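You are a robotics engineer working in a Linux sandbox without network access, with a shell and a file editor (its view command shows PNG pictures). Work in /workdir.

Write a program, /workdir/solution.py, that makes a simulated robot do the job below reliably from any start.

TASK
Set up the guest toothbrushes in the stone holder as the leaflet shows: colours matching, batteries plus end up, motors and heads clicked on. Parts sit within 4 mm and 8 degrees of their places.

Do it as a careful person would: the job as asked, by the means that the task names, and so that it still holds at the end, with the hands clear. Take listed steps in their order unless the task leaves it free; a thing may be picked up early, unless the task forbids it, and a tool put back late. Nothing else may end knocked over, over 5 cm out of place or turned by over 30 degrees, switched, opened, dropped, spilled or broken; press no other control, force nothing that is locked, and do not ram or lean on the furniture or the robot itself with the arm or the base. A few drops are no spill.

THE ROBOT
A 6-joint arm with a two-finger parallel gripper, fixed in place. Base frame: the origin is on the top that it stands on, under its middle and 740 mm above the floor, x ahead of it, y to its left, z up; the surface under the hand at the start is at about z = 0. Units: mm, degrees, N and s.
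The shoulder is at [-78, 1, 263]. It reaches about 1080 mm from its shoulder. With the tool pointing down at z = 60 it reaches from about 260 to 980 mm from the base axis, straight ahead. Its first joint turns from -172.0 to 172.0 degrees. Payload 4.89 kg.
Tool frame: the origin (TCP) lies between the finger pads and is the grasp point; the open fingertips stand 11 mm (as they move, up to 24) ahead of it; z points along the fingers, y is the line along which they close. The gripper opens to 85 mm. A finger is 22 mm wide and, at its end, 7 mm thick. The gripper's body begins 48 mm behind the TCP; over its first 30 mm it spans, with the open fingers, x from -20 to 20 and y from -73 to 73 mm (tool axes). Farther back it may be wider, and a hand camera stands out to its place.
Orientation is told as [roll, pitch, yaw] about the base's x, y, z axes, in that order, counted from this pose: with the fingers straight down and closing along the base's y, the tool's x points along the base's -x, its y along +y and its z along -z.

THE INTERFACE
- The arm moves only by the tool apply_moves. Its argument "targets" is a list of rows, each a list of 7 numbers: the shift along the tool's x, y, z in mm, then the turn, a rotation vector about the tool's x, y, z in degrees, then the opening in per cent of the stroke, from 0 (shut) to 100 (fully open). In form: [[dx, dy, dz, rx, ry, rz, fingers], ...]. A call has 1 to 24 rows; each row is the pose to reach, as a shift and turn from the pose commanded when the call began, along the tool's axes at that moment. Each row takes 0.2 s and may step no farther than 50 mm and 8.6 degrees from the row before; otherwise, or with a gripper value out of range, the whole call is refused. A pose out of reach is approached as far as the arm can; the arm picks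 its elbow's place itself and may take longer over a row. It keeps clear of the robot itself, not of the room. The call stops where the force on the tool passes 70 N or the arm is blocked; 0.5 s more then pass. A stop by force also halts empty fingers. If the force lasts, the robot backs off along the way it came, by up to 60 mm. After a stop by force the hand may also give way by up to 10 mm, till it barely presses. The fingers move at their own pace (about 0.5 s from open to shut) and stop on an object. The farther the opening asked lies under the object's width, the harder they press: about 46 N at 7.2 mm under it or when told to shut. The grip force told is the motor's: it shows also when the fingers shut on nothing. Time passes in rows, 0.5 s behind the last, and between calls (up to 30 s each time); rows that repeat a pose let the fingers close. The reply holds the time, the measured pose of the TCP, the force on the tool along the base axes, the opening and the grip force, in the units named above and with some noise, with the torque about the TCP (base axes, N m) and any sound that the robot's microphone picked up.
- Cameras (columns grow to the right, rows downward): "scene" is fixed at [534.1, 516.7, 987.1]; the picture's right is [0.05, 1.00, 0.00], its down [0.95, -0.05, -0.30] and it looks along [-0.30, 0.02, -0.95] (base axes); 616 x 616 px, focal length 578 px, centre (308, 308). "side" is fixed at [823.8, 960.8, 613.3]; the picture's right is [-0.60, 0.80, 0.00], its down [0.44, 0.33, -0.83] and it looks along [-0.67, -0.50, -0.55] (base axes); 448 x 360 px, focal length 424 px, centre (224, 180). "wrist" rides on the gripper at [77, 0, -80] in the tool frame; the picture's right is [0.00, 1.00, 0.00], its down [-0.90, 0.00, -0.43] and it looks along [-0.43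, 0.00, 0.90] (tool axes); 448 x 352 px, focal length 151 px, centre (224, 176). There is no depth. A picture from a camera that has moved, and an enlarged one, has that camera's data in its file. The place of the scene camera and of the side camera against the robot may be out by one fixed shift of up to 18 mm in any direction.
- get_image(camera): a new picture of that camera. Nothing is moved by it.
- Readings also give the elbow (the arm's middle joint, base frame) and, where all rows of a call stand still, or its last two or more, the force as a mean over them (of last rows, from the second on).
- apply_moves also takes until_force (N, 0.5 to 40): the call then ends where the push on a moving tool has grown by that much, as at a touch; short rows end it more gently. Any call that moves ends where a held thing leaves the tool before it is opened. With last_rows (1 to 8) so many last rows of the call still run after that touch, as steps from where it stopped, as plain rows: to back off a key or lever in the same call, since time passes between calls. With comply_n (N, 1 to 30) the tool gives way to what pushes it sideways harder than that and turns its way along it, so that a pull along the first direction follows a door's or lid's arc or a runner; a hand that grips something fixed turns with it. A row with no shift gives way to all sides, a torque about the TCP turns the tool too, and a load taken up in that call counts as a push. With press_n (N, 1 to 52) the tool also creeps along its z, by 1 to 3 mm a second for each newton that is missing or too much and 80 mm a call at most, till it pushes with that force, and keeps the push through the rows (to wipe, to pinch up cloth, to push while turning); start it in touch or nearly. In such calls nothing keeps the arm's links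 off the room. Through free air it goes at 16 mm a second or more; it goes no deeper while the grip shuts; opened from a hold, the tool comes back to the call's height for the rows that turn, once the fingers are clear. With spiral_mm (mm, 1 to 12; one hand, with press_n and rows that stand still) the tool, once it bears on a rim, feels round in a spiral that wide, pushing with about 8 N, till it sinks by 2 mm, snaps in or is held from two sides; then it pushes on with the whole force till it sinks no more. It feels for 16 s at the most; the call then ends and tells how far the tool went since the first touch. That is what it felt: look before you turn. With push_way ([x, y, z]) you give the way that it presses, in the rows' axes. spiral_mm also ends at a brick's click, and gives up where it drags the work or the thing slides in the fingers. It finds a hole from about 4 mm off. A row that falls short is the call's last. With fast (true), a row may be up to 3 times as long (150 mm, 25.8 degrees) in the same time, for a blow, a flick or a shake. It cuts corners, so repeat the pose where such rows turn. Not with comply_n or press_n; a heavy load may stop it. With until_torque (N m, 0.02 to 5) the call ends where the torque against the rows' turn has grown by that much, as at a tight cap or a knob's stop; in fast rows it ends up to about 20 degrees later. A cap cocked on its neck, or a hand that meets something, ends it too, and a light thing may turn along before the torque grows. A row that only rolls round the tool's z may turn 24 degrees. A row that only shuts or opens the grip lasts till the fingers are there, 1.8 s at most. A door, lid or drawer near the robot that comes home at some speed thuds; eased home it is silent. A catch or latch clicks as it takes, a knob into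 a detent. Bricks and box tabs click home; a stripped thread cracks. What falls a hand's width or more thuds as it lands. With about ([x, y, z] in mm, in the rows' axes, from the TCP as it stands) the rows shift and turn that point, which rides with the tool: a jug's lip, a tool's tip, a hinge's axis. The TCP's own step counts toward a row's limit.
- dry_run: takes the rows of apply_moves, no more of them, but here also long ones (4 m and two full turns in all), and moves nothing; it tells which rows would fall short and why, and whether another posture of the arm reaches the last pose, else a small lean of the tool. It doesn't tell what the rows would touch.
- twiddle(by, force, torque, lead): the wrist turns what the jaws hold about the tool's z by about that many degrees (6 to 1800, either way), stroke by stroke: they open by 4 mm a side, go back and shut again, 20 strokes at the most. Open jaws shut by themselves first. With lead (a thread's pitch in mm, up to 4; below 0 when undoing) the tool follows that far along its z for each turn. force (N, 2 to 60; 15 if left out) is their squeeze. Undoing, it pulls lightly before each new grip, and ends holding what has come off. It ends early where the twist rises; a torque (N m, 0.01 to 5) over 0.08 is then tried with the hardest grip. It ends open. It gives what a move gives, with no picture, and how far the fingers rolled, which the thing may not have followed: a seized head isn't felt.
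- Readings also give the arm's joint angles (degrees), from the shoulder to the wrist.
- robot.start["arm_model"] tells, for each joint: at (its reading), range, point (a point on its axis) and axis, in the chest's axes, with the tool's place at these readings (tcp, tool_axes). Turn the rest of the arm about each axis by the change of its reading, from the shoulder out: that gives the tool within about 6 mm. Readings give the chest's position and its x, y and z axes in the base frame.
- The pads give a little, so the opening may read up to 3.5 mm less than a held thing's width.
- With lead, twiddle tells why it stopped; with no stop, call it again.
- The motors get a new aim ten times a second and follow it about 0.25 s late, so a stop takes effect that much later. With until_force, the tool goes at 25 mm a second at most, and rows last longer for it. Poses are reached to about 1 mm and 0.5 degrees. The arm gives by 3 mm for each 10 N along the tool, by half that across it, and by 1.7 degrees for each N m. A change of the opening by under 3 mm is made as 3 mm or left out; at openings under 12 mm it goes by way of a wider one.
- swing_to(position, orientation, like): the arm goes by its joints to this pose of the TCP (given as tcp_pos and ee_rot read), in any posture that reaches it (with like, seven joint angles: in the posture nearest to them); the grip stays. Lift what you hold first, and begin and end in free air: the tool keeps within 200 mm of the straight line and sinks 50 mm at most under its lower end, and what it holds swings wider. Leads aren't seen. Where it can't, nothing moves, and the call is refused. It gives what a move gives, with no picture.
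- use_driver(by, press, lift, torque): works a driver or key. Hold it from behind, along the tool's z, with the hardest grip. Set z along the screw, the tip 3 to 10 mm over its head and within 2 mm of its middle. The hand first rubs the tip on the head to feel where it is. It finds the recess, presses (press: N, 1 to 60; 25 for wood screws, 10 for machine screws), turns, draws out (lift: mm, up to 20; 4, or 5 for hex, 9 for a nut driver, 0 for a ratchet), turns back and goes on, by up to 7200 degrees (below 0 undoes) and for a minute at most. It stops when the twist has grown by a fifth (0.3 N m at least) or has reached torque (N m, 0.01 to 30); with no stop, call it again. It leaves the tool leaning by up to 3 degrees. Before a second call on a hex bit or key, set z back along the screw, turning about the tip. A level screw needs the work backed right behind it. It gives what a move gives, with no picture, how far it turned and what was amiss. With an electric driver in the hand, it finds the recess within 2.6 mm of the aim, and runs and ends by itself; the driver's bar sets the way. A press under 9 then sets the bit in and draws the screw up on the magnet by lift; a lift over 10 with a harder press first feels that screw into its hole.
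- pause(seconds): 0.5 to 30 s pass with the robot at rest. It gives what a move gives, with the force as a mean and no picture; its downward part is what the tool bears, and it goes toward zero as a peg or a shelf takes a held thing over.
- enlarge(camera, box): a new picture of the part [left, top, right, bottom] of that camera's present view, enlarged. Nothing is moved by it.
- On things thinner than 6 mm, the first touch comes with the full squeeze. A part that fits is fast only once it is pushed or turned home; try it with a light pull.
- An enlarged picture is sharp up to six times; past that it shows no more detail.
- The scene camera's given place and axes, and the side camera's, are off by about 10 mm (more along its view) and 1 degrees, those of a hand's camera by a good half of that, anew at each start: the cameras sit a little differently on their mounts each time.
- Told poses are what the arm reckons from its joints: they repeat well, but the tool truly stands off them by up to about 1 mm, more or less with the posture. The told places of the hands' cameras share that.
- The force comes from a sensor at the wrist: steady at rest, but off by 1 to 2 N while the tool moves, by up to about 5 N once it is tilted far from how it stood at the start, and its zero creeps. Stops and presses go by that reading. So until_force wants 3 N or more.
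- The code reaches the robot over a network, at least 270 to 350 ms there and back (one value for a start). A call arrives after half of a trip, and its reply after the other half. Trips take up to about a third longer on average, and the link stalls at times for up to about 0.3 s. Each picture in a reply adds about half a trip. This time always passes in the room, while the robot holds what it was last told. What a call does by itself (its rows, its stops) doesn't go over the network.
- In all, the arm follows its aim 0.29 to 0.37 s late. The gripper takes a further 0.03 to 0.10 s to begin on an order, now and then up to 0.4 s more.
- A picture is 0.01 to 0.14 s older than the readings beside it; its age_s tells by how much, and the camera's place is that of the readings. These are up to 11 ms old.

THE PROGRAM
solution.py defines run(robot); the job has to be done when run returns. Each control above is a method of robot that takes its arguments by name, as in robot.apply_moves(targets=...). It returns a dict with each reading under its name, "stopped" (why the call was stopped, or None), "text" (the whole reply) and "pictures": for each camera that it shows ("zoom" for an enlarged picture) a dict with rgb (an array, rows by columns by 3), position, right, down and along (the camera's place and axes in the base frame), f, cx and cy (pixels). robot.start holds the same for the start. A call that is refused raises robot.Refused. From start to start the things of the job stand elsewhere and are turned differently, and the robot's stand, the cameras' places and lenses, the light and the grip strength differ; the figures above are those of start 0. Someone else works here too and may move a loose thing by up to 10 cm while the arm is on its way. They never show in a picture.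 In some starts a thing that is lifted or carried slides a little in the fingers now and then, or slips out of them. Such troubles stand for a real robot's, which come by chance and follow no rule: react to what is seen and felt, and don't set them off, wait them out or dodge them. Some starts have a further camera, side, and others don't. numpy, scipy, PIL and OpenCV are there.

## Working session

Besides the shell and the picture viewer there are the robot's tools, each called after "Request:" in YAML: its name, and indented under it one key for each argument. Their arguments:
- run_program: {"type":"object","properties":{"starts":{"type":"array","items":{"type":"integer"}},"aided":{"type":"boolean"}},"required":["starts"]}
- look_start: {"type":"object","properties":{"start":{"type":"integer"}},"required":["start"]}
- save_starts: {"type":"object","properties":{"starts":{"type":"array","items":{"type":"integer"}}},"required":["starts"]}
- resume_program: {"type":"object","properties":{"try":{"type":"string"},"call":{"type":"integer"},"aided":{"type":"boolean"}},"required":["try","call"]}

Start 0 reads:
time_s: 0.0
tcp_pos: [-68.2, 599.7, 305.4]
ee_rot: [0.0, 0.0, 0.0]
contact_force: [0.0, 0.0, 0.0]
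wrist_torque: [0.0, 0.0, 0.0]
gripper_width: 85.1
grip_force: 0.1
joint angles: [89.4, 17.2, 0.0, 90.9, 108.1, 90.0, 89.4]
elbow: [54.2, 126.0, 669.0]
chest position: [0.0, -0.2, 263.0]
chest axes: [[1.0, 0.0, 0.0], [0.0, 1.0, 0.0], [0.0, 0.0, 1.0]]
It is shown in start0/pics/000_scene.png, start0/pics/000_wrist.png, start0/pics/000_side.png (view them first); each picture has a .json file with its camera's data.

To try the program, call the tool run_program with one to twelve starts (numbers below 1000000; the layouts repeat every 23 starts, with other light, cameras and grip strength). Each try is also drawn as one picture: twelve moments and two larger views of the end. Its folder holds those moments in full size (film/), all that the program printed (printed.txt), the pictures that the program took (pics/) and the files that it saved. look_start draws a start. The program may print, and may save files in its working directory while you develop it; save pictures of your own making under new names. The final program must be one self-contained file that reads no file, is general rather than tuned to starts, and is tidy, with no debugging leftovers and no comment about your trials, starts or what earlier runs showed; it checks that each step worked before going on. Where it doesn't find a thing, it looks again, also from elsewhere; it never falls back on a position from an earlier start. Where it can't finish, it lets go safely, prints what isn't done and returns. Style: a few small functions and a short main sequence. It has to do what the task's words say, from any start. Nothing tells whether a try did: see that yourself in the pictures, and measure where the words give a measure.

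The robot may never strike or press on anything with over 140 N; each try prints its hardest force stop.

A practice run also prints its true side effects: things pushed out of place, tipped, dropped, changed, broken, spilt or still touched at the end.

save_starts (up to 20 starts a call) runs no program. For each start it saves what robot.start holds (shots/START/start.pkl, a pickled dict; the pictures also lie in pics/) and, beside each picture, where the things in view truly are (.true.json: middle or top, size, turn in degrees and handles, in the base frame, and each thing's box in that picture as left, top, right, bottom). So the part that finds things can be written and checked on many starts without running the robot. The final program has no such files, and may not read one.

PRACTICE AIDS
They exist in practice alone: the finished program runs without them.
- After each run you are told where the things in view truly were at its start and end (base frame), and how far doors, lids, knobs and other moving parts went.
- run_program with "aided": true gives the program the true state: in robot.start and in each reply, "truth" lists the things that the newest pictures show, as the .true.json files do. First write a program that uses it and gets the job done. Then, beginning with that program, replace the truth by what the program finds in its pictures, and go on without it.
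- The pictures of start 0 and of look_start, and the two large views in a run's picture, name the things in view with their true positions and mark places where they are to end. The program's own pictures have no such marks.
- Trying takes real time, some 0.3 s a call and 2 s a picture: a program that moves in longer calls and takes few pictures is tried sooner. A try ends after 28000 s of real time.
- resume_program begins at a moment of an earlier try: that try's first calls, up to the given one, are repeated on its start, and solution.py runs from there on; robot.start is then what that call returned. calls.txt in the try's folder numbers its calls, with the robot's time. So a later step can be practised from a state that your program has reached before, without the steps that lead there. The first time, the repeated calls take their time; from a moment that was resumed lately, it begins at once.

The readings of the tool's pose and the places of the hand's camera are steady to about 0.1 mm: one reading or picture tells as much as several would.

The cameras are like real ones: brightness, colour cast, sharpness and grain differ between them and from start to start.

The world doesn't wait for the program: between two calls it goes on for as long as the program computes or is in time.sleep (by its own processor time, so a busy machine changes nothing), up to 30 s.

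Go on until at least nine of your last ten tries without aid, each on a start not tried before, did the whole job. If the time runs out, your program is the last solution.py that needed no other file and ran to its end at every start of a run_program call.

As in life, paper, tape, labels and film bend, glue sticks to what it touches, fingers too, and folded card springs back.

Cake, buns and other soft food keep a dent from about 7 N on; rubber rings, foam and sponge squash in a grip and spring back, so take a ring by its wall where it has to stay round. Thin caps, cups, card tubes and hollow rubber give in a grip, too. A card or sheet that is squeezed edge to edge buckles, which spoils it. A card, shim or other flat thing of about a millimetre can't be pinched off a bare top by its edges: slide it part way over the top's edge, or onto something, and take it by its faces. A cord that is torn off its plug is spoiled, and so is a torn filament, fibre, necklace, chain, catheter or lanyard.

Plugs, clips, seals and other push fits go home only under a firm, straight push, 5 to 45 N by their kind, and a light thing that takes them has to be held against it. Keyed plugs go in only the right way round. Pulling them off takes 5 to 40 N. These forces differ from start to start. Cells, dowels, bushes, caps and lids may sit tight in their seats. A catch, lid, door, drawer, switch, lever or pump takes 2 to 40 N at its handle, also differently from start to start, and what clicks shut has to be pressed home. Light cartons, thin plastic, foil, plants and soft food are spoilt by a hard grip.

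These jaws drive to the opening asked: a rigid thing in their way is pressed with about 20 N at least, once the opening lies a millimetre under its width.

```bash
cd /workdir; ls -laR . | head -50; cat start0/pics/*.json; nproc; python3 -c "import cv2, scipy, numpy; print(cv2.__version__, scipy.__version__, numpy.__version__)"
```

```text
.:
total 16
drwxr-xr-x  4 agent agent 4096 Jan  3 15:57 .
drwxr-xr-x 22 root  root  4096 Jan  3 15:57 ..
drwxr-xr-x  2 agent agent 4096 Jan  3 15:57 pics
drwxr-xr-x  3 agent agent 4096 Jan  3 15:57 start0

./pics:
total 8
drwxr-xr-x 2 agent agent 4096 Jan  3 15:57 .
drwxr-xr-x 4 agent agent 4096 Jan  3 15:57 ..

./start0:
total 12
drwxr-xr-x 3 agent agent 4096 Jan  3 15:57 .
drwxr-xr-x 4 agent agent 4096 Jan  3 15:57 ..
drwxr-xr-x 2 agent agent 4096 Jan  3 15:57 pics

./start0/pics:
total 1012
drwxr-xr-x 2 agent agent   4096 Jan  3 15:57 .
drwxr-xr-x 3 agent agent   4096 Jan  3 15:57 ..
-rw-r--r-- 1 agent agent    194 Jan  1  1970 000_scene.json
-rw-r--r-- 1 agent agent 540251 Jan  1  1970 000_scene.png
-rw-r--r-- 1 agent agent    193 Jan  1  1970 000_side.json
-rw-r--r-- 1 agent agent 272583 Jan  1  1970 000_side.png
-rw-r--r-- 1 agent agent    192 Jan  1  1970 000_wrist.json
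-rw-r--r-- 1 agent agent 196731 Jan  1  1970 000_wrist.png
{"position": [534.1, 516.7, 987.1], "right": [0.0512, 0.9987, 0.0], "down": [0.9514, -0.0488, -0.3041], "along": [-0.3037, 0.0156, -0.9527], "f": 577.5, "cx": 308.0, "cy": 308.0, "age_s": 0.051}{"position": [823.8, 960.8, 613.3], "right": [-0.6039, 0.7971, 0.0], "down": [0.4392, 0.3328, -0.8345], "along": [-0.6651, -0.5039, -0.551], "f": 424.3, "cx": 224.0, "cy": 180.0, "age_s": 0.05}{"position": [-145.3, 599.4, 385.4], "right": [0.0001, 1.0, 0.001], "down": [0.9032, -0.0005, 0.4292], "along": [0.4292, 0.0009, -0.9032], "f": 150.6, "cx": 224.0, "cy": 176.0, "age_s": 0.032}2
4.12.0 1.16.1 2.3.5
```

View /workdir/start0/pics/000_scene.png

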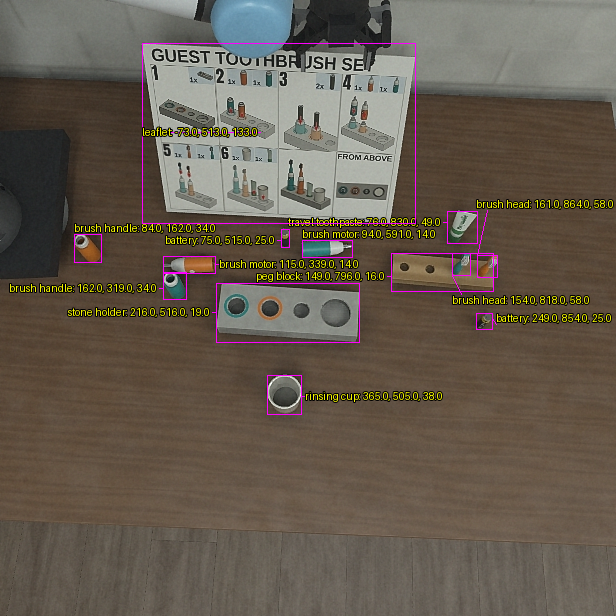

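View /workdir/start0/pics/000_wrist.png

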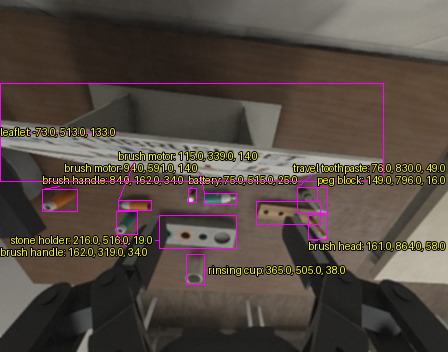

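View /workdir/start0/pics/000_side.png

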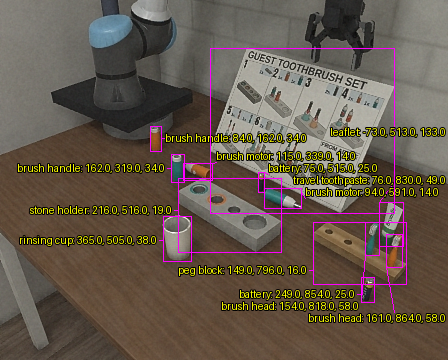

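Request:
save_starts:
  starts: [0,1,2,3,4,5,6,7,8,9,10,11,12,13,14,15,16,17,18,19]

```text
shots/0: start.pkl, pics/000_scene.true.json, pics/000_wrist.true.json, pics/000_side.true.json
shots/1: start.pkl, pics/000_scene.true.json, pics/000_wrist.true.json, pics/000_side.true.json
shots/2: start.pkl, pics/000_scene.true.json, pics/000_wrist.true.json, pics/000_side.true.json
shots/3: start.pkl, pics/000_scene.true.json, pics/000_wrist.true.json, pics/000_side.true.json
shots/4: start.pkl, pics/000_scene.true.json, pics/000_wrist.true.json, pics/000_side.true.json
shots/5: start.pkl, pics/000_scene.true.json, pics/000_wrist.true.json, pics/000_side.true.json
start 6: the simulator could not run this start; take another
shots/7: start.pkl, pics/000_scene.true.json, pics/000_wrist.true.json, pics/000_side.true.json
shots/8: start.pkl, pics/000_scene.true.json, pics/000_wrist.true.json, pics/000_side.true.json
shots/9: start.pkl, pics/000_scene.true.json, pics/000_wrist.true.json, pics/000_side.true.json
shots/10: start.pkl, pics/000_scene.true.json, pics/000_wrist.true.json, pics/000_side.true.json
shots/11: start.pkl, pics/000_scene.true.json, pics/000_wrist.true.json, pics/000_side.true.json
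shots/12: start.pkl, pics/000_scene.true.json, pics/000_wrist.true.json, pics/000_side.true.json
shots/13: start.pkl, pics/000_scene.true.json, pics/000_wrist.true.json, pics/000_side.true.json
shots/14: start.pkl, pics/000_scene.true.json, pics/000_wrist.true.json, pics/000_side.true.json
shots/15: start.pkl, pics/000_scene.true.json, pics/000_wrist.true.json, pics/000_side.true.json
shots/16: start.pkl, pics/000_scene.true.json, pics/000_wrist.true.json, pics/000_side.true.json
shots/17: start.pkl, pics/000_scene.true.json, pics/000_wrist.true.json, pics/000_side.true.json
shots/18: start.pkl, pics/000_scene.true.json, pics/000_wrist.true.json, pics/000_side.true.json
shots/19: start.pkl, pics/000_scene.true.json, pics/000_wrist.true.json, pics/000_side.true.json
```

Request:
save_starts:
  starts: [20,21,22,23,24,25,26,27,28,29,30,31,32,33,34,35,36,37,38,39]

```text
start 20: the simulator could not run this start; take another
shots/21: start.pkl, pics/000_scene.true.json, pics/000_wrist.true.json, pics/000_side.true.json
shots/22: start.pkl, pics/000_scene.true.json, pics/000_wrist.true.json, pics/000_side.true.json
shots/23: start.pkl, pics/000_scene.true.json, pics/000_wrist.true.json, pics/000_side.true.json
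shots/24: start.pkl, pics/000_scene.true.json, pics/000_wrist.true.json, pics/000_side.true.json
shots/25: start.pkl, pics/000_scene.true.json, pics/000_wrist.true.json, pics/000_side.true.json
shots/26: start.pkl, pics/000_scene.true.json, pics/000_wrist.true.json, pics/000_side.true.json
shots/27: start.pkl, pics/000_scene.true.json, pics/000_wrist.true.json, pics/000_side.true.json
shots/28: start.pkl, pics/000_scene.true.json, pics/000_wrist.true.json, pics/000_side.true.json
start 29: the simulator could not run this start; take another
shots/30: start.pkl, pics/000_scene.true.json, pics/000_wrist.true.json, pics/000_side.true.json
shots/31: start.pkl, pics/000_scene.true.json, pics/000_wrist.true.json, pics/000_side.true.json
shots/32: start.pkl, pics/000_scene.true.json, pics/000_wrist.true.json, pics/000_side.true.json
shots/33: start.pkl, pics/000_scene.true.json, pics/000_wrist.true.json, pics/000_side.true.json
shots/34: start.pkl, pics/000_scene.true.json, pics/000_wrist.true.json, pics/000_side.true.json
shots/35: start.pkl, pics/000_scene.true.json, pics/000_wrist.true.json, pics/000_side.true.json
shots/36: start.pkl, pics/000_scene.true.json, pics/000_wrist.true.json, pics/000_side.true.json
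shots/37: start.pkl, pics/000_scene.true.json, pics/000_wrist.true.json, pics/000_side.true.json
shots/38: start.pkl, pics/000_scene.true.json, pics/000_wrist.true.json, pics/000_side.true.json
shots/39: start.pkl, pics/000_scene.true.json, pics/000_wrist.true.json, pics/000_side.true.json
```

```bash
cd /workdir; ls shots/0 shots/0/pics; cat shots/0/pics/000_scene.true.json; echo; python3 -c "
import pickle
d=pickle.load(open('shots/0/start.pkl','rb'))
for k,v in d.items():
    if k=='pictures':
        for c,p in v.items(): print(c,{a:(b if a!='rgb' else b.shape) for a,b in p.items()})
    else: print(k,v)
"; pip list 2>/dev/null
```

```text
shots/0:
pics
start.pkl

shots/0/pics:
000_scene.json
000_scene.png
000_scene.true.json
000_side.json
000_side.png
000_side.true.json
000_wrist.json
000_wrist.png
000_wrist.true.json
{"time_s": 0.0, "things": [{"name": "stone holder", "centre": [216.0, 516.0, 19.0], "size": [240.0, 80.0, 38.0], "yaw": 83.0, "tilt": 0, "foot_top_z": [0.0, 38.0], "box": [216, 283, 359, 342]}, {"name": "brush handle", "centre": [162.0, 319.0, 34.0], "size": [28.0, 28.0, 68.0], "yaw": -5.0, "tilt": 0, "foot_top_z": [0.0, 68.0], "box": [163, 272, 186, 299]}, {"name": "battery", "centre": [75.0, 515.0, 25.0], "size": [14.0, 14.0, 50.0], "yaw": 2.0, "tilt": 0, "foot_top_z": [0.0, 51.0], "box": [281, 229, 289, 247]}, {"name": "brush handle", "centre": [84.0, 162.0, 34.0], "size": [28.0, 28.0, 68.0], "yaw": -30.0, "tilt": 0, "foot_top_z": [0.0, 68.0], "box": [74, 234, 101, 262]}, {"name": "battery", "centre": [249.0, 854.0, 25.0], "size": [14.0, 14.0, 50.0], "yaw": 68.0, "tilt": 0, "foot_top_z": [0.0, 51.0], "box": [476, 313, 492, 329]}, {"name": "travel toothpaste", "centre": [76.0, 830.0, 49.0], "size": [33.0, 25.0, 97.0], "yaw": 73.0, "tilt": 0, "foot_top_z":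 [0.0, 97.0], "box": [447, 211, 477, 243]}, {"name": "rinsing cup", "centre": [365.0, 505.0, 38.0], "size": [54.0, 53.0, 75.0], "yaw": -90.0, "tilt": 0, "foot_top_z": [0.0, 75.0], "box": [267, 375, 301, 414]}, {"name": "brush motor", "centre": [94.0, 591.0, 14.0], "size": [28.0, 28.0, 90.0], "yaw": 92.0, "tilt": 91, "foot_top_z": [-1.0, 28.0], "box": [302, 240, 352, 257]}, {"name": "brush head", "centre": [154.0, 818.0, 58.0], "size": [14.0, 19.0, 75.0], "yaw": 82.0, "tilt": 0, "foot_top_z": [20.0, 95.0], "box": [452, 253, 470, 275]}, {"name": "brush motor", "centre": [115.0, 339.0, 14.0], "size": [28.0, 28.0, 90.0], "yaw": -91.0, "tilt": 91, "foot_top_z": [-1.0, 28.0], "box": [163, 256, 215, 273]}, {"name": "brush head", "centre": [161.0, 864.0, 58.0], "size": [14.0, 19.0, 75.0], "yaw": 82.0, "tilt": 0, "foot_top_z": [20.0, 95.0], "box": [477, 255, 497, 277]}, {"name": "leaflet", "centre": [-73.0, 513.0, 133.0], "size": [420.0, 193.0, 265.0], "yaw": 84.0, "tilt": 0, "foot_top_z": [0.0, 265.0], "box": [142, 43, 415, 223]}, {"name": "peg block", "centre": [149.0, 796.0, 16.0], "size": [180.0, 50.0, 32.0], "yaw": 82.0, "tilt": 0, "foot_top_z": [0.0, 32.0], "box": [391, 253, 493, 291]}]}
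stopped None
text time_s: 0.0
tcp_pos: [-68.2, 599.7, 305.4]
ee_rot: [0.0, 0.0, 0.0]
contact_force: [0.0, 0.0, 0.0]
wrist_torque: [0.0, 0.0, 0.0]
gripper_width: 85.1
grip_force: 0.1
joint angles: [89.4, 17.2, 0.0, 90.9, 108.1, 90.0, 89.4]
elbow: [54.2, 126.0, 669.0]
chest position: [0.0, -0.2, 263.0]
chest axes: [[1.0, 0.0, 0.0], [0.0, 1.0, 0.0], [0.0, 0.0, 1.0]]
time_s 0.0
tcp_pos [-68.2, 599.7, 305.4]
ee_rot [0.0, 0.0, 0.0]
contact_force [0.0, 0.0, 0.0]
wrist_torque [0.0, 0.0, 0.0]
gripper_width 85.1
grip_force 0.1
joint angles [89.4, 17.2, 0.0, 90.9, 108.1, 90.0, 89.4]
elbow [54.2, 126.0, 669.0]
chest position [0.0, -0.2, 263.0]
chest axes [[1.0, 0.0, 0.0], [0.0, 1.0, 0.0], [0.0, 0.0, 1.0]]
scene {'position': array([534.1, 516.7, 987.1]), 'right': array([0.0512, 0.9987, 0.    ]), 'down': array([ 0.9514, -0.0488, -0.3041]), 'along': array([-0.3037,  0.0156, -0.9527]), 'f': 577.5, 'cx': 308.0, 'cy': 308.0, 'age_s': 0.051, 'rgb': (616, 616, 3)}
wrist {'position': array([-145.3,  599.4,  385.4]), 'right': array([1.e-04, 1.e+00, 1.e-03]), 'down': array([ 9.032e-01, -5.000e-04,  4.292e-01]), 'along': array([ 4.292e-01,  9.000e-04, -9.032e-01]), 'f': 150.6, 'cx': 224.0, 'cy': 176.0, 'age_s': 0.032, 'rgb': (352, 448, 3)}
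side {'position': array([823.8, 960.8, 613.3]), 'right': array([-0.6039,  0.7971,  0.    ]), 'down': array([ 0.4392,  0.3328, -0.8345]), 'along': array([-0.6651, -0.5039, -0.551 ]), 'f': 424.3, 'cx': 224.0, 'cy': 180.0, 'age_s': 0.05, 'rgb': (360, 448, 3)}
arm_model {'at': [89.44, 17.18, 0.0, 90.92, 108.13, 90.01, 89.45], 'range': [[-170.0, 170.0], [-95.0, 112.0], [0.0, 0.0], [2.0, 164.0], [-66.0, 273.0], [-170.0, 170.0], [-175.0, 175.0]], 'point': [[60.0, 0.0, 0.0], [-78.0, 1.3, 0.0], [-78.0, 1.3, 0.0], [54.2, 125.6, 406.1], [57.9, 498.2, 284.3], [-69.1, 499.4, 284.3], [-68.1, 599.5, 184.4]], 'axis': [[0.0, 0.0, 1.0], [-1.0, 0.0098, 0.0], [0.0, 0.0, 0.0], [-1.0, 0.0098, 0.0], [1.0, -0.0098, 0.0], [-0.0098, -1.0, -0.0005], [0.0002, 0.0005, -1.0]], 'slides': [False, False, False, False, False, False, False], 'tcp': [-68.1, 599.5, 42.3], 'tool_axes': [[-1.0, 0.0001, -0.0002], [0.0001, 1.0, 0.0005], [0.0002, 0.0005, -1.0]]}
```

Request:
look_start:
  start: 1

```text
time_s: 0.0
tcp_pos: [-128.8, 543.2, 257.7]
ee_rot: [0.1, 0.0, 0.0]
contact_force: [0.0, 0.0, 0.0]
wrist_torque: [0.0, 0.0, 0.0]
gripper_width: 85.2
grip_force: 0.0
joint angles: [95.7, 14.7, 0.0, 101.8, 116.5, 90.0, 95.7]
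elbow: [42.0, 106.1, 673.9]
chest position: [0.0, 0.0, 263.1]
chest axes: [[1.0, -0.0002, 0.0], [0.0002, 1.0, 0.0], [0.0, 0.0, 1.0]]
pictures: runs/003_start1/pics/000_scene.png, runs/003_start1/pics/000_wrist.png, runs/003_start1/pics/000_side.png
```

```bash
cd /workdir; mkdir -p tmp; cat > tmp/mont.py <<'E'
import pickle,glob,cv2,numpy as np,os
ids=sorted(int(os.path.basename(d)) for d in glob.glob('shots/*'))
for k in range(0,24,6):
    ims=[]
    for i in ids[k:k+6]:
        d=pickle.load(open(f'shots/{i}/start.pkl','rb'))
        im=d['pictures']['scene']['rgb'][:,:,::-1].copy()
        cv2.putText(im,str(i),(10,30),0,1,(0,255,255),2)
        ims.append(im)
    cv2.imwrite(f'tmp/m{k//6}.png',np.vstack([np.hstack(ims[:3]),np.hstack(ims[3:6])]))
import json
for i in ids:
    d=pickle.load(open(f'shots/{i}/start.pkl','rb'))
    s=d['pictures']['scene']
    print(i,d['tcp_pos'],d['ee_rot'],s['position'],s['along'],s['f'],s['rgb'].shape,list(d['pictures']), d['pictures']['wrist']['f'],d['pictures']['wrist']['rgb'].shape)
E
python3 tmp/mont.py
```

```text
0 [-68.2, 599.7, 305.4] [0.0, 0.0, 0.0] [534.1 516.7 987.1] [-0.3037  0.0156 -0.9527] 577.5 (616, 616, 3) ['scene', 'wrist', 'side'] 150.6 (352, 448, 3)
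1 [-128.8, 543.2, 257.7] [0.1, 0.0, 0.0] [ 626.4  275.3 1306.4] [-0.2022  0.2329 -0.9512] 846.2 (616, 616, 3) ['scene', 'wrist', 'side'] 150.6 (352, 448, 3)
2 [368.9, 418.6, 310.3] [-0.1, -0.1, 0.1] [521.1 745.  954.5] [-0.2542 -0.237  -0.9377] 579.8 (616, 616, 3) ['scene', 'wrist', 'side'] 150.6 (352, 448, 3)
3 [-161.8, 352.4, 440.8] [0.0, 0.0, 0.0] [ 227.9  424.2 1081.4] [ 0.0229  0.1338 -0.9907] 649.3 (616, 616, 3) ['scene', 'wrist', 'side'] 150.6 (352, 448, 3)
4 [227.7, 461.6, 282.5] [0.0, 0.0, -0.1] [ 144.5  671.4 1017.4] [ 0.0832 -0.1704 -0.9819] 563.5 (616, 616, 3) ['scene', 'wrist', 'side'] 150.6 (352, 448, 3)
5 [383.7, 365.8, 261.7] [0.0, 0.0, 0.0] [434.  727.  946.2] [-0.2629 -0.1771 -0.9484] 632.4 (616, 616, 3) ['scene', 'wrist', 'side'] 150.6 (352, 448, 3)
7 [427.2, 335.8, 258.5] [0.0, 0.0, 0.0] [375.1 725.  985.2] [-0.1322 -0.0821 -0.9878] 537.4 (616, 616, 3) ['scene', 'wrist', 'side'] 150.6 (352, 448, 3)
8 [250.1, 411.0, 316.0] [0.0, 0.0, 0.0] [ 454.9  736.5 1014.5] [-0.1116 -0.1496 -0.9824] 535.2 (616, 616, 3) ['scene', 'wrist', 'side'] 150.6 (352, 448, 3)
9 [-22.6, 473.2, 306.2] [-0.1, -0.1, 0.3] [ 420.8  645.9 1006. ] [-0.2512 -0.0831 -0.9644] 675.4 (616, 616, 3) ['scene', 'wrist', 'side'] 150.6 (352, 448, 3)
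10 [603.3, 287.5, 344.8] [0.0, 0.1, 0.0] [ 460.2  552.8 1044.8] [-0.1627  0.0284 -0.9863] 613.6 (616, 616, 3) ['scene', 'wrist', 'side'] 150.6 (352, 448, 3)
11 [254.3, 439.3, 320.8] [0.0, -0.1, 0.1] [ 244.3  683.9 1012.2] [ 0.0077 -0.1326 -0.9911] 646.3 (616, 616, 3) ['scene', 'wrist', 'side'] 150.6 (352, 448, 3)
12 [323.3, -521.5, 314.4] [0.0, -0.1, 0.1] [ 233.  -241.1  995.1] [ 0.3752  0.0172 -0.9268] 595.9 (616, 616, 3) ['scene', 'wrist', 'side'] 150.6 (352, 448, 3)
13 [672.7, -386.5, 296.1] [0.0, 0.0, 0.0] [ 593.8 -145.8 1002.2] [-0.0157 -0.1581 -0.9873] 602.4 (616, 616, 3) ['scene', 'wrist', 'side'] 150.6 (352, 448, 3)
14 [-189.0, 434.7, 360.9] [0.0, 0.2, 0.0] [ 599.1  230.1 1424.4] [-0.2073  0.2277 -0.9514] 814.0 (616, 616, 3) ['scene', 'wrist', 'side'] 150.6 (352, 448, 3)
15 [383.1, 344.0, 317.3] [0.0, 0.0, -0.1] [ 523.   683.7 1015.1] [-0.3305 -0.1248 -0.9355] 636.7 (616, 616, 3) ['scene', 'wrist', 'side'] 150.6 (352, 448, 3)
16 [330.7, 456.8, 254.1] [0.0, 0.1, 0.0] [ 429.8  862.8 1020.5] [-0.1983 -0.165  -0.9661] 455.2 (616, 616, 3) ['scene', 'wrist', 'side'] 150.6 (352, 448, 3)
17 [535.3, 302.2, 353.3] [0.0, -0.1, 0.0] [503.9 520.4 964.3] [-0.3512  0.0521 -0.9349] 683.7 (616, 616, 3) ['scene', 'wrist', 'side'] 150.6 (352, 448, 3)
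18 [177.4, 539.2, 267.9] [0.0, 0.1, 0.1] [ 388.1  580.2 1094.4] [-0.0867 -0.0257 -0.9959] 563.9 (616, 616, 3) ['scene', 'wrist', 'side'] 150.6 (352, 448, 3)
19 [315.8, 384.0, 271.3] [0.0, 0.0, 0.0] [ 560.3  782.  1028.6] [-0.3407 -0.1303 -0.9311] 605.8 (616, 616, 3) ['scene', 'wrist', 'side'] 150.6 (352, 448, 3)
21 [-90.1, 377.8, 440.8] [0.0, 0.0, 0.0] [ 566.3  541.5 1018.4] [-0.3553 -0.0626 -0.9327] 477.2 (616, 616, 3) ['scene', 'wrist', 'side'] 150.6 (352, 448, 3)
22 [121.7, 545.7, 326.3] [0.0, 0.0, 0.0] [428.  685.2 977.7] [-0.2635 -0.1358 -0.9551] 621.4 (616, 616, 3) ['scene', 'wrist', 'side'] 150.6 (352, 448, 3)
23 [392.3, 448.5, 254.5] [0.0, 0.0, 0.0] [ 472.3  759.8 1003.8] [-0.2303 -0.2524 -0.9398] 641.8 (616, 616, 3) ['scene', 'wrist', 'side'] 150.6 (352, 448, 3)
24 [392.8, 387.4, 333.5] [-0.1, 0.0, -0.1] [542.1 762.5 942.3] [-0.1884 -0.2362 -0.9533] 540.3 (616, 616, 3) ['scene', 'wrist', 'side'] 150.6 (352, 448, 3)
25 [-154.4, 439.6, 316.1] [0.1, 0.0, 0.0] [458.9 338.6 966.9] [-0.2019  0.2277 -0.9526] 501.9 (616, 616, 3) ['scene', 'wrist', 'side'] 150.6 (352, 448, 3)
26 [92.1, 580.6, 279.4] [0.0, 0.0, 0.0] [ 688.3  462.2 1290.9] [-0.3778  0.0983 -0.9206] 839.8 (616, 616, 3) ['scene', 'wrist', 'side'] 150.6 (352, 448, 3)
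27 [606.5, 276.3, 345.0] [0.1, 0.0, -0.2] [ 455.   428.2 1028.4] [-0.2326  0.1104 -0.9663] 631.0 (616, 616, 3) ['scene', 'wrist', 'side'] 150.6 (352, 448, 3)
28 [454.3, 346.9, 344.8] [0.0, 0.1, 0.0] [313.4 359.2 984.6] [-0.0972  0.216  -0.9715] 557.0 (616, 616, 3) ['scene', 'wrist', 'side'] 150.6 (352, 448, 3)
30 [152.7, 405.8, 283.7] [0.0, 0.0, -0.1] [542.7 455.9 952.2] [-0.2771  0.2145 -0.9366] 623.6 (616, 616, 3) ['scene', 'wrist', 'side'] 150.6 (352, 448, 3)
31 [303.9, 376.8, 294.1] [0.0, -0.1, 0.0] [606.  726.8 972.4] [-0.2925 -0.1422 -0.9456] 550.1 (616, 616, 3) ['scene', 'wrist', 'side'] 150.6 (352, 448, 3)
32 [12.3, 485.7, 231.2] [0.1, 0.0, -0.1] [ 424.8  649.5 1002.9] [-0.2185 -0.0749 -0.973 ] 676.1 (616, 616, 3) ['scene', 'wrist', 'side'] 150.6 (352, 448, 3)
33 [-94.6, 552.0, 321.8] [0.0, 0.0, 0.0] [450.8 843.8 976.7] [-0.1719 -0.3088 -0.9355] 610.9 (616, 616, 3) ['scene', 'wrist', 'side'] 150.6 (352, 448, 3)
34 [421.4, 457.1, 274.1] [0.0, 0.1, 0.0] [ 369.7  632.9 1005.5] [-0.1692 -0.0713 -0.983 ] 626.3 (616, 616, 3) ['scene', 'wrist', 'side'] 150.6 (352, 448, 3)
35 [353.4, 162.3, 317.1] [-0.1, -0.1, 0.1] [ 482.7 -466.4 1069.6] [ 0.1034  0.2048 -0.9733] 659.8 (616, 616, 3) ['scene', 'wrist', 'side'] 150.6 (352, 448, 3)
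36 [557.7, -55.6, 258.9] [0.0, 0.0, 0.0] [ 622.7 -367.3 1007.7] [-0.0374  0.0655 -0.9971] 526.2 (616, 616, 3) ['scene', 'wrist', 'side'] 150.6 (352, 448, 3)
37 [374.5, 424.6, 333.6] [0.0, 0.0, 0.0] [ 156.7  531.9 1465.5] [ 0.0337 -0.0046 -0.9994] 731.1 (616, 616, 3) ['scene', 'wrist', 'side'] 150.6 (352, 448, 3)
38 [361.7, 308.4, 341.1] [-0.1, 0.0, 0.0] [ 655.9  755.5 1331.9] [-0.3555 -0.1638 -0.9202] 846.2 (616, 616, 3) ['scene', 'wrist', 'side'] 150.6 (352, 448, 3)
39 [476.9, 320.8, 288.6] [-0.1, 0.0, -0.1] [ 387.7  874.7 1021.5] [-0.1415 -0.1329 -0.981 ] 504.0 (616, 616, 3) ['scene', 'wrist', 'side'] 150.6 (352, 448, 3)
```

View /workdir/tmp/m0.png

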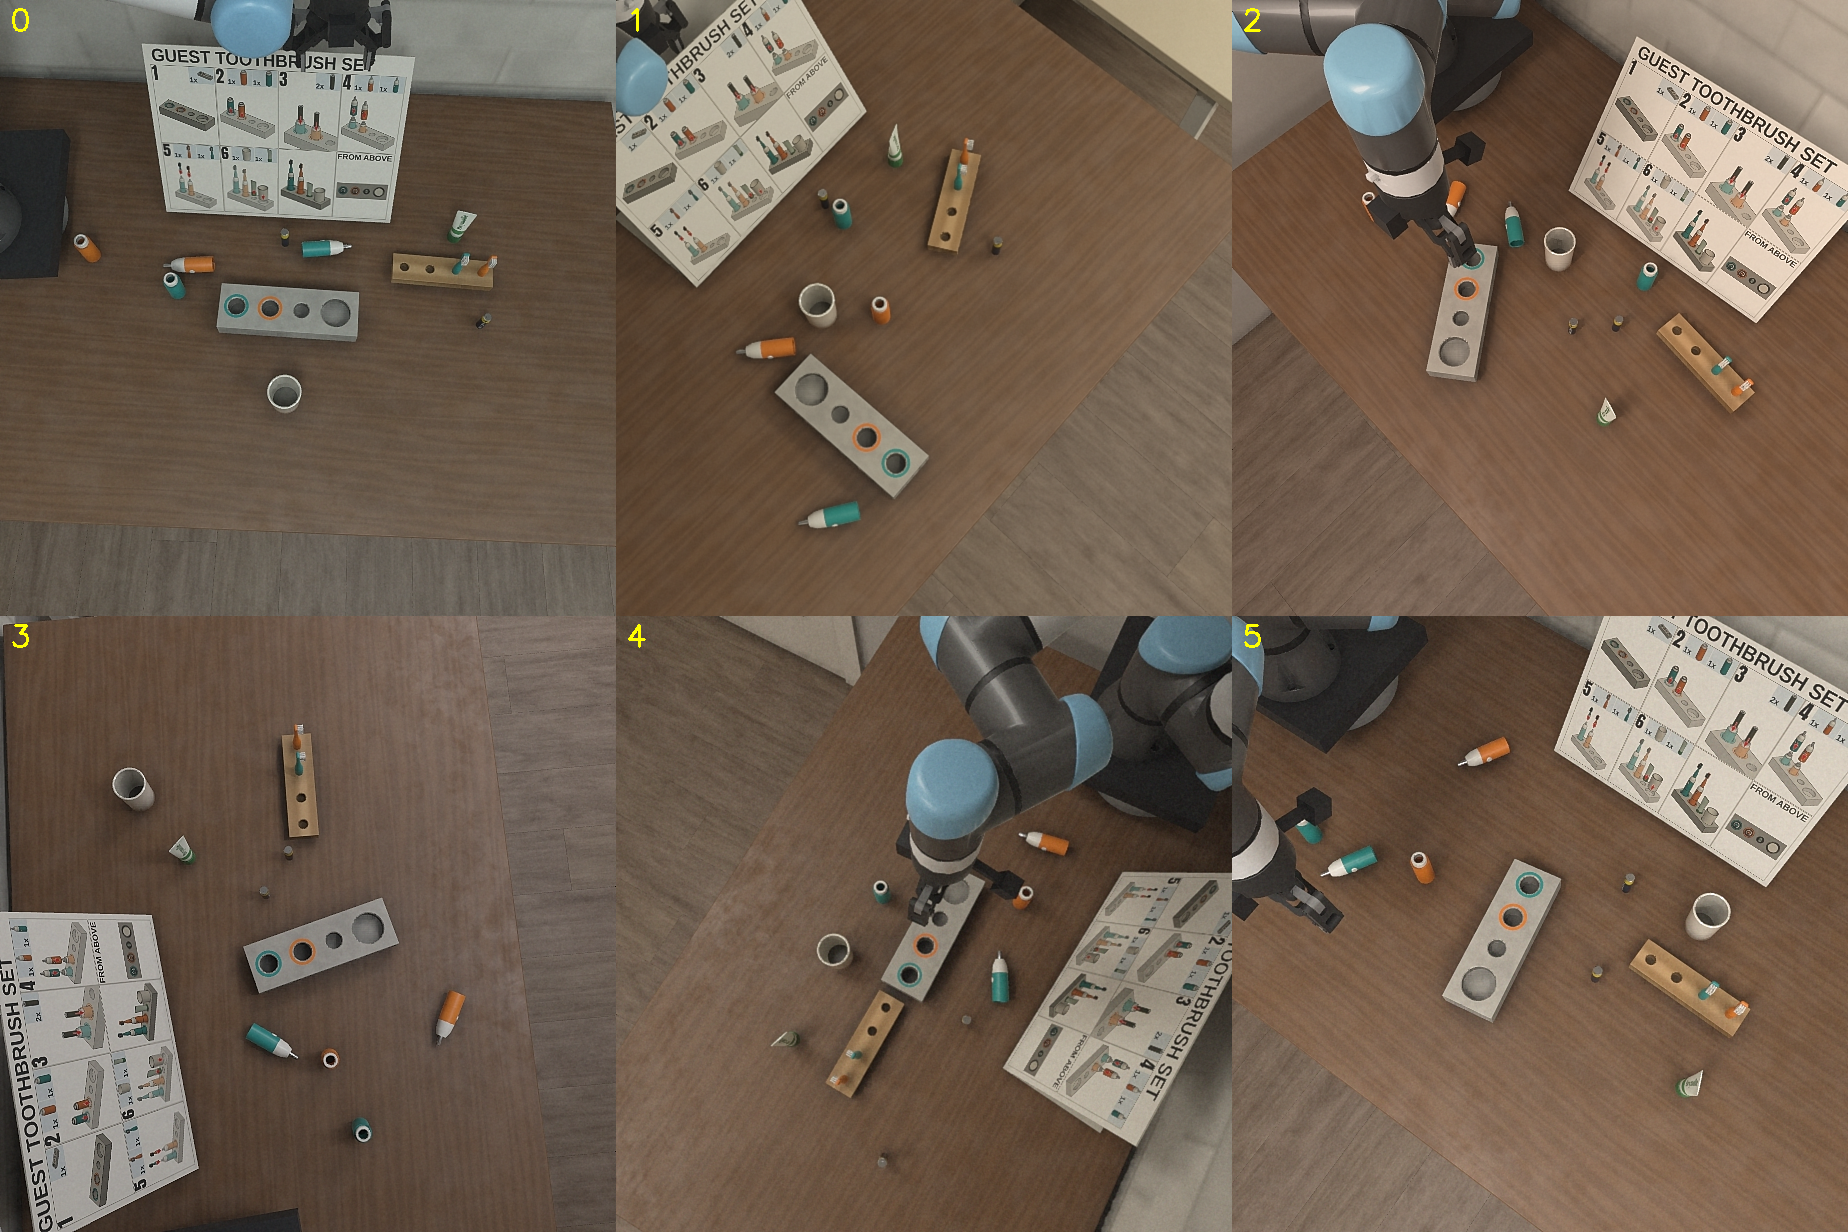

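View /workdir/tmp/m1.png

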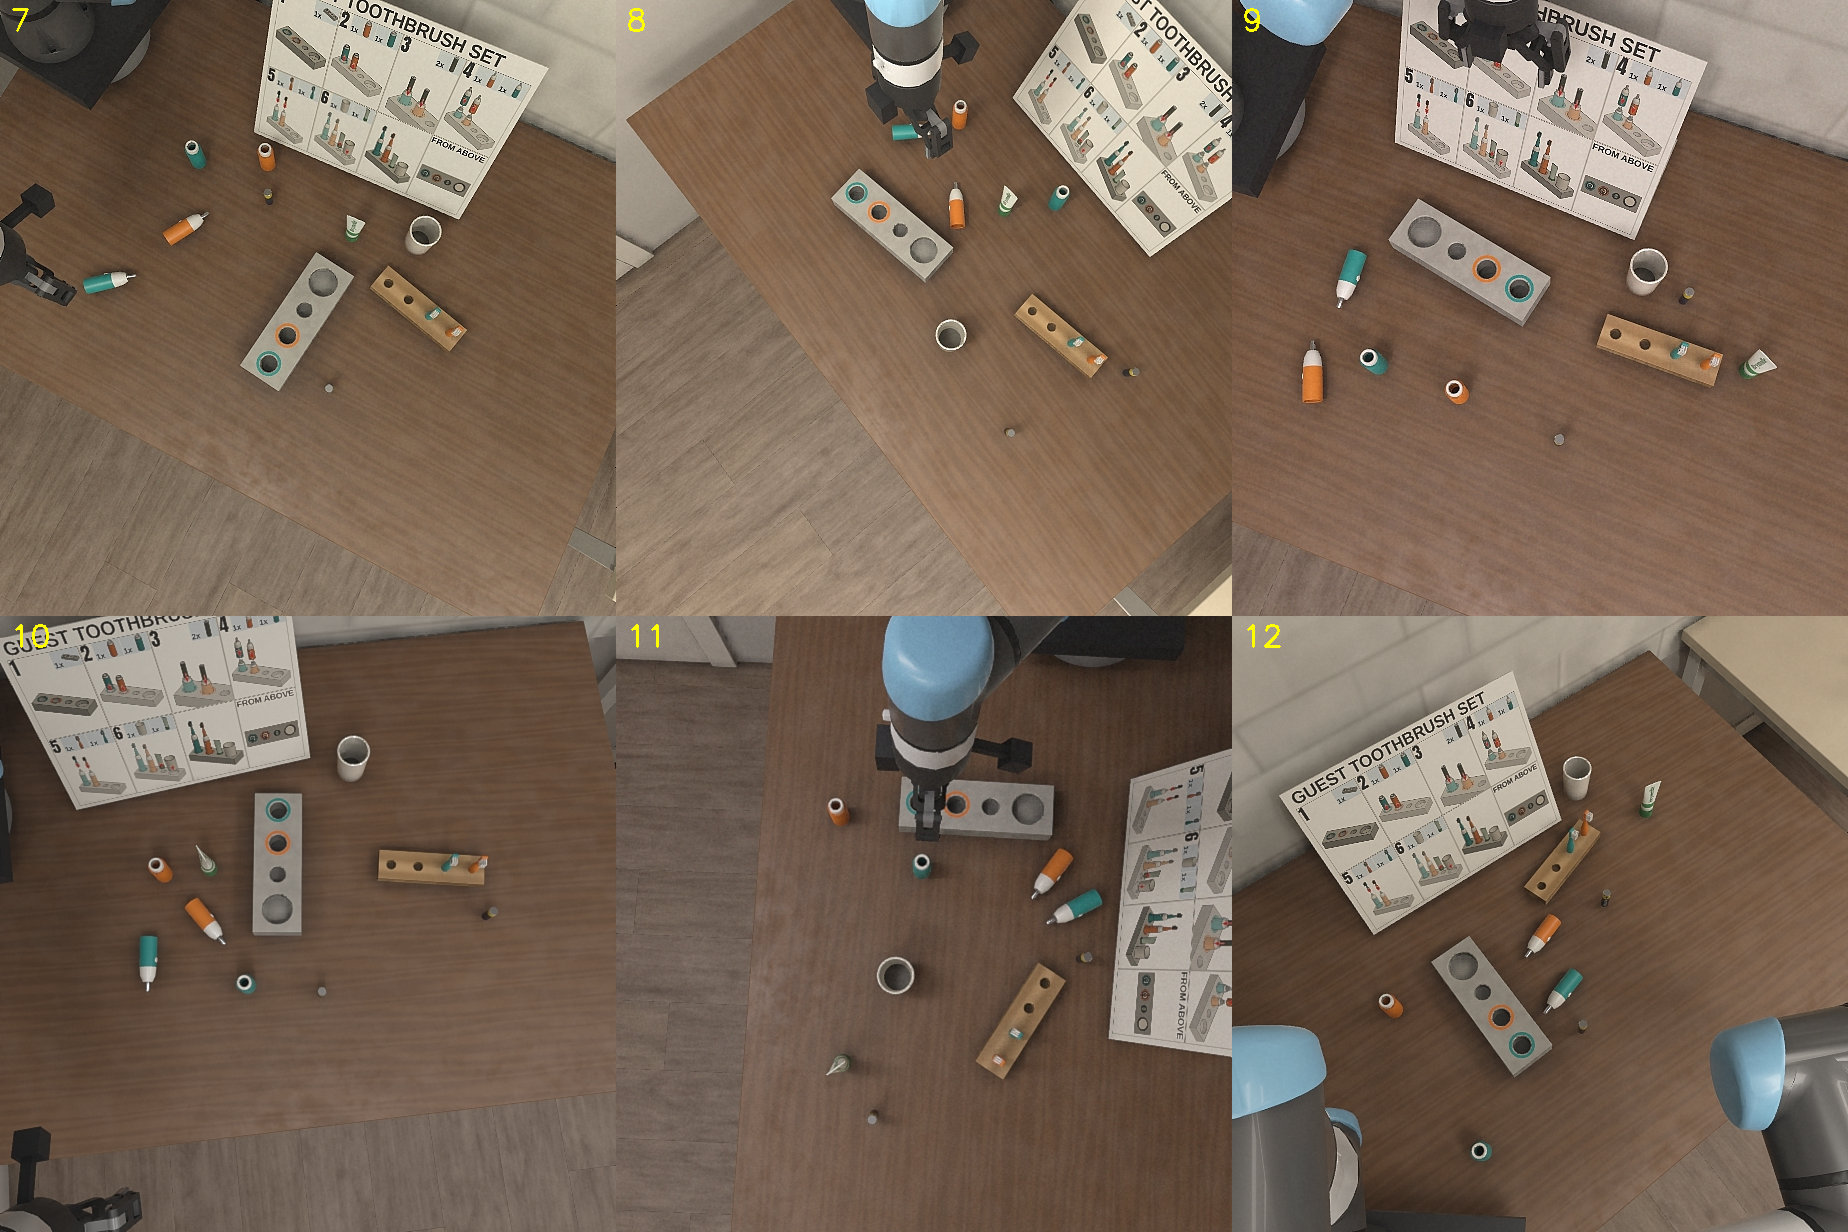

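```bash
cd /workdir; cat > solution.py <<'E'
import numpy as np, pickle
def run(robot):
    print(robot.start.keys())
    print(robot.start.get('truth'))
    r=robot.apply_moves(targets=[[0,0,-40,0,0,0,100],[0,0,-80,0,0,0,100],[0,0,-120,0,0,0,100]])
    print(r['text']); print(r.keys(), r['pictures'].keys())
    for box in ([140,40,420,230],[150,60,285,150],[275,60,410,150],[150,135,285,225],[275,135,410,225],[290,215,370,275],[150,240,230,310],[440,200,520,290],[260,215,310,265],[210,270,370,350]):
        r=robot.enlarge(camera='scene',box=box)
        print(r['text'], {k:{a:(b if a!='rgb' else b.shape) for a,b in p.items()} for k,p in r['pictures'].items()})
    for box in ([140,120,230,200],[240,160,320,220],[340,190,420,310],[150,170,290,270]):
        r=robot.enlarge(camera='side',box=box)
E
```

```text
(no output)
```

Request:
run_program:
  starts: [0]
  aided: true

```text
start 0: the program ran to its end; ended at 9 s after 15 calls; force stops 0; side effects: none; picture: runs/004_start0/film.png
truly, at the start (base frame, mm): stone holder middle [216.0, 516.0, 19.0], turned 83.0 degrees; brush handle middle [162.0, 319.0, 34.0], turned -5.0 degrees; battery middle [75.0, 515.0, 25.0], turned 2.0 degrees; brush handle middle [84.0, 162.0, 34.0], turned -30.0 degrees; battery middle [249.0, 854.0, 25.0], turned 68.0 degrees; travel toothpaste middle [76.0, 830.0, 49.0], turned 73.0 degrees; rinsing cup middle [365.0, 505.0, 38.0], turned -90.0 degrees; brush motor middle [94.0, 591.0, 14.0], turned 92.0 degrees; brush head middle [154.0, 818.0, 58.0], turned 82.0 degrees; brush motor middle [115.0, 339.0, 14.0], turned -91.0 degrees; brush head middle [161.0, 864.0, 58.0], turned 82.0 degrees; leaflet middle [-73.0, 513.0, 133.0], turned 84.0 degrees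; peg block middle [149.0, 796.0, 16.0], turned 82.0 degrees
truly, at the end (base frame, mm): stone holder middle [216.0, 516.0, 19.0], turned 83.0 degrees; brush handle middle [162.0, 319.0, 34.0], turned -5.0 degrees; battery middle [75.0, 515.0, 25.0], turned 2.0 degrees; brush handle middle [84.0, 162.0, 34.0], turned -30.0 degrees; battery middle [249.0, 854.0, 25.0], turned 68.0 degrees; travel toothpaste middle [76.0, 830.0, 49.0], turned 73.0 degrees; rinsing cup middle [365.0, 505.0, 38.0], turned -90.0 degrees; brush motor middle [94.0, 591.0, 14.0], turned 92.0 degrees; brush head middle [154.0, 818.0, 58.0], turned 82.0 degrees; brush motor middle [115.0, 339.0, 14.0], turned -91.0 degrees; brush head middle [161.0, 864.0, 58.0], turned 82.0 degrees; leaflet middle [-73.0, 513.0, 133.0], turned 84.0 degrees
, 'age_s': 0.032, 'rgb': (616, 616, 3)}}
4.56 times; it has an f, cx and cy of its own {'zoom': {'position': array([534.1, 516.7, 987.1]), 'right': array([0.0512, 0.9987, 0.    ]), 'down': array([ 0.9514, -0.0488, -0.3041]), 'along': array([-0.3037,  0.0156, -0.9527]), 'f': 2635.0, 'cx': 150.6, 'cy': 1234.3, 'age_s': 0.046, 'rgb': (616, 616, 3)}}
4.56 times; it has an f, cx and cy of its own {'zoom': {'position': array([534.1, 516.7, 987.1]), 'right': array([0.0512, 0.9987, 0.    ]), 'down': array([ 0.9514, -0.0488, -0.3041]), 'along': array([-0.3037,  0.0156, -0.9527]), 'f': 2635.0, 'cx': 720.9, 'cy': 892.1, 'age_s': 0.031, 'rgb': (616, 616, 3)}}
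4.56 times; it has an f, cx and cy of its own {'zoom': {'position': array([534.1, 516.7, 987.1]), 'right': array([0.0512, 0.9987, 0.    ]), 'down': array([ 0.9514, -0.0488, -0.3041]), 'along': array([-0.3037,  0.0156, -0.9527]), 'f': 2635.0, 'cx': 150.6, 'cy': 892.1, 'age_s': 0.046, 'rgb': (616, 616, 3)}}
7.70 times; it has an f, cx and cy of its own {'zoom': {'position': array([534.1, 516.7, 987.1]), 'right': array([0.0512, 0.9987, 0.    ]), 'down': array([ 0.9514, -0.0488, -0.3041]), 'along': array([-0.3037,  0.0156, -0.9527]), 'f': 4446.6, 'cx': 138.6, 'cy': 793.1, 'age_s': 0.05, 'rgb': (616, 616, 3)}}
7.70 times; it has an f, cx and cy of its own {'zoom': {'position': array([534.1, 516.7, 987.1]), 'right': array([0.0512, 0.9987, 0.    ]), 'down': array([ 0.9514, -0.0488, -0.3041]), 'along': array([-0.3037,  0.0156, -0.9527]), 'f': 4446.6, 'cx': 1216.6, 'cy': 562.1, 'age_s': 0.045, 'rgb': (616, 616, 3)}}
6.84 times; it has an f, cx and cy of its own {'zoom': {'position': array([534.1, 516.7, 987.1]), 'right': array([0.0512, 0.9987, 0.    ]), 'down': array([ 0.9514, -0.0488, -0.3041]), 'along': array([-0.3037,  0.0156, -0.9527]), 'f': 3952.5, 'cx': -869.2, 'cy': 739.2, 'age_s': 0.04, 'rgb': (616, 616, 3)}}
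12.32 times; it has an f, cx and cy of its own {'zoom': {'position': array([534.1, 516.7, 987.1]), 'right': array([0.0512, 0.9987, 0.    ]), 'down': array([ 0.9514, -0.0488, -0.3041]), 'along': array([-0.3037,  0.0156, -0.9527]), 'f': 7114.5, 'cx': 591.4, 'cy': 1145.8, 'age_s': 0.034, 'rgb': (616, 616, 3)}}
3.85 times; it has an f, cx and cy of its own {'zoom': {'position': array([534.1, 516.7, 987.1]), 'right': array([0.0512, 0.9987, 0.    ]), 'down': array([ 0.9514, -0.0488, -0.3041]), 'along': array([-0.3037,  0.0156, -0.9527]), 'f': 2223.3, 'cx': 377.3, 'cy': 300.3, 'age_s': 0.039, 'rgb': (616, 616, 3)}}
```

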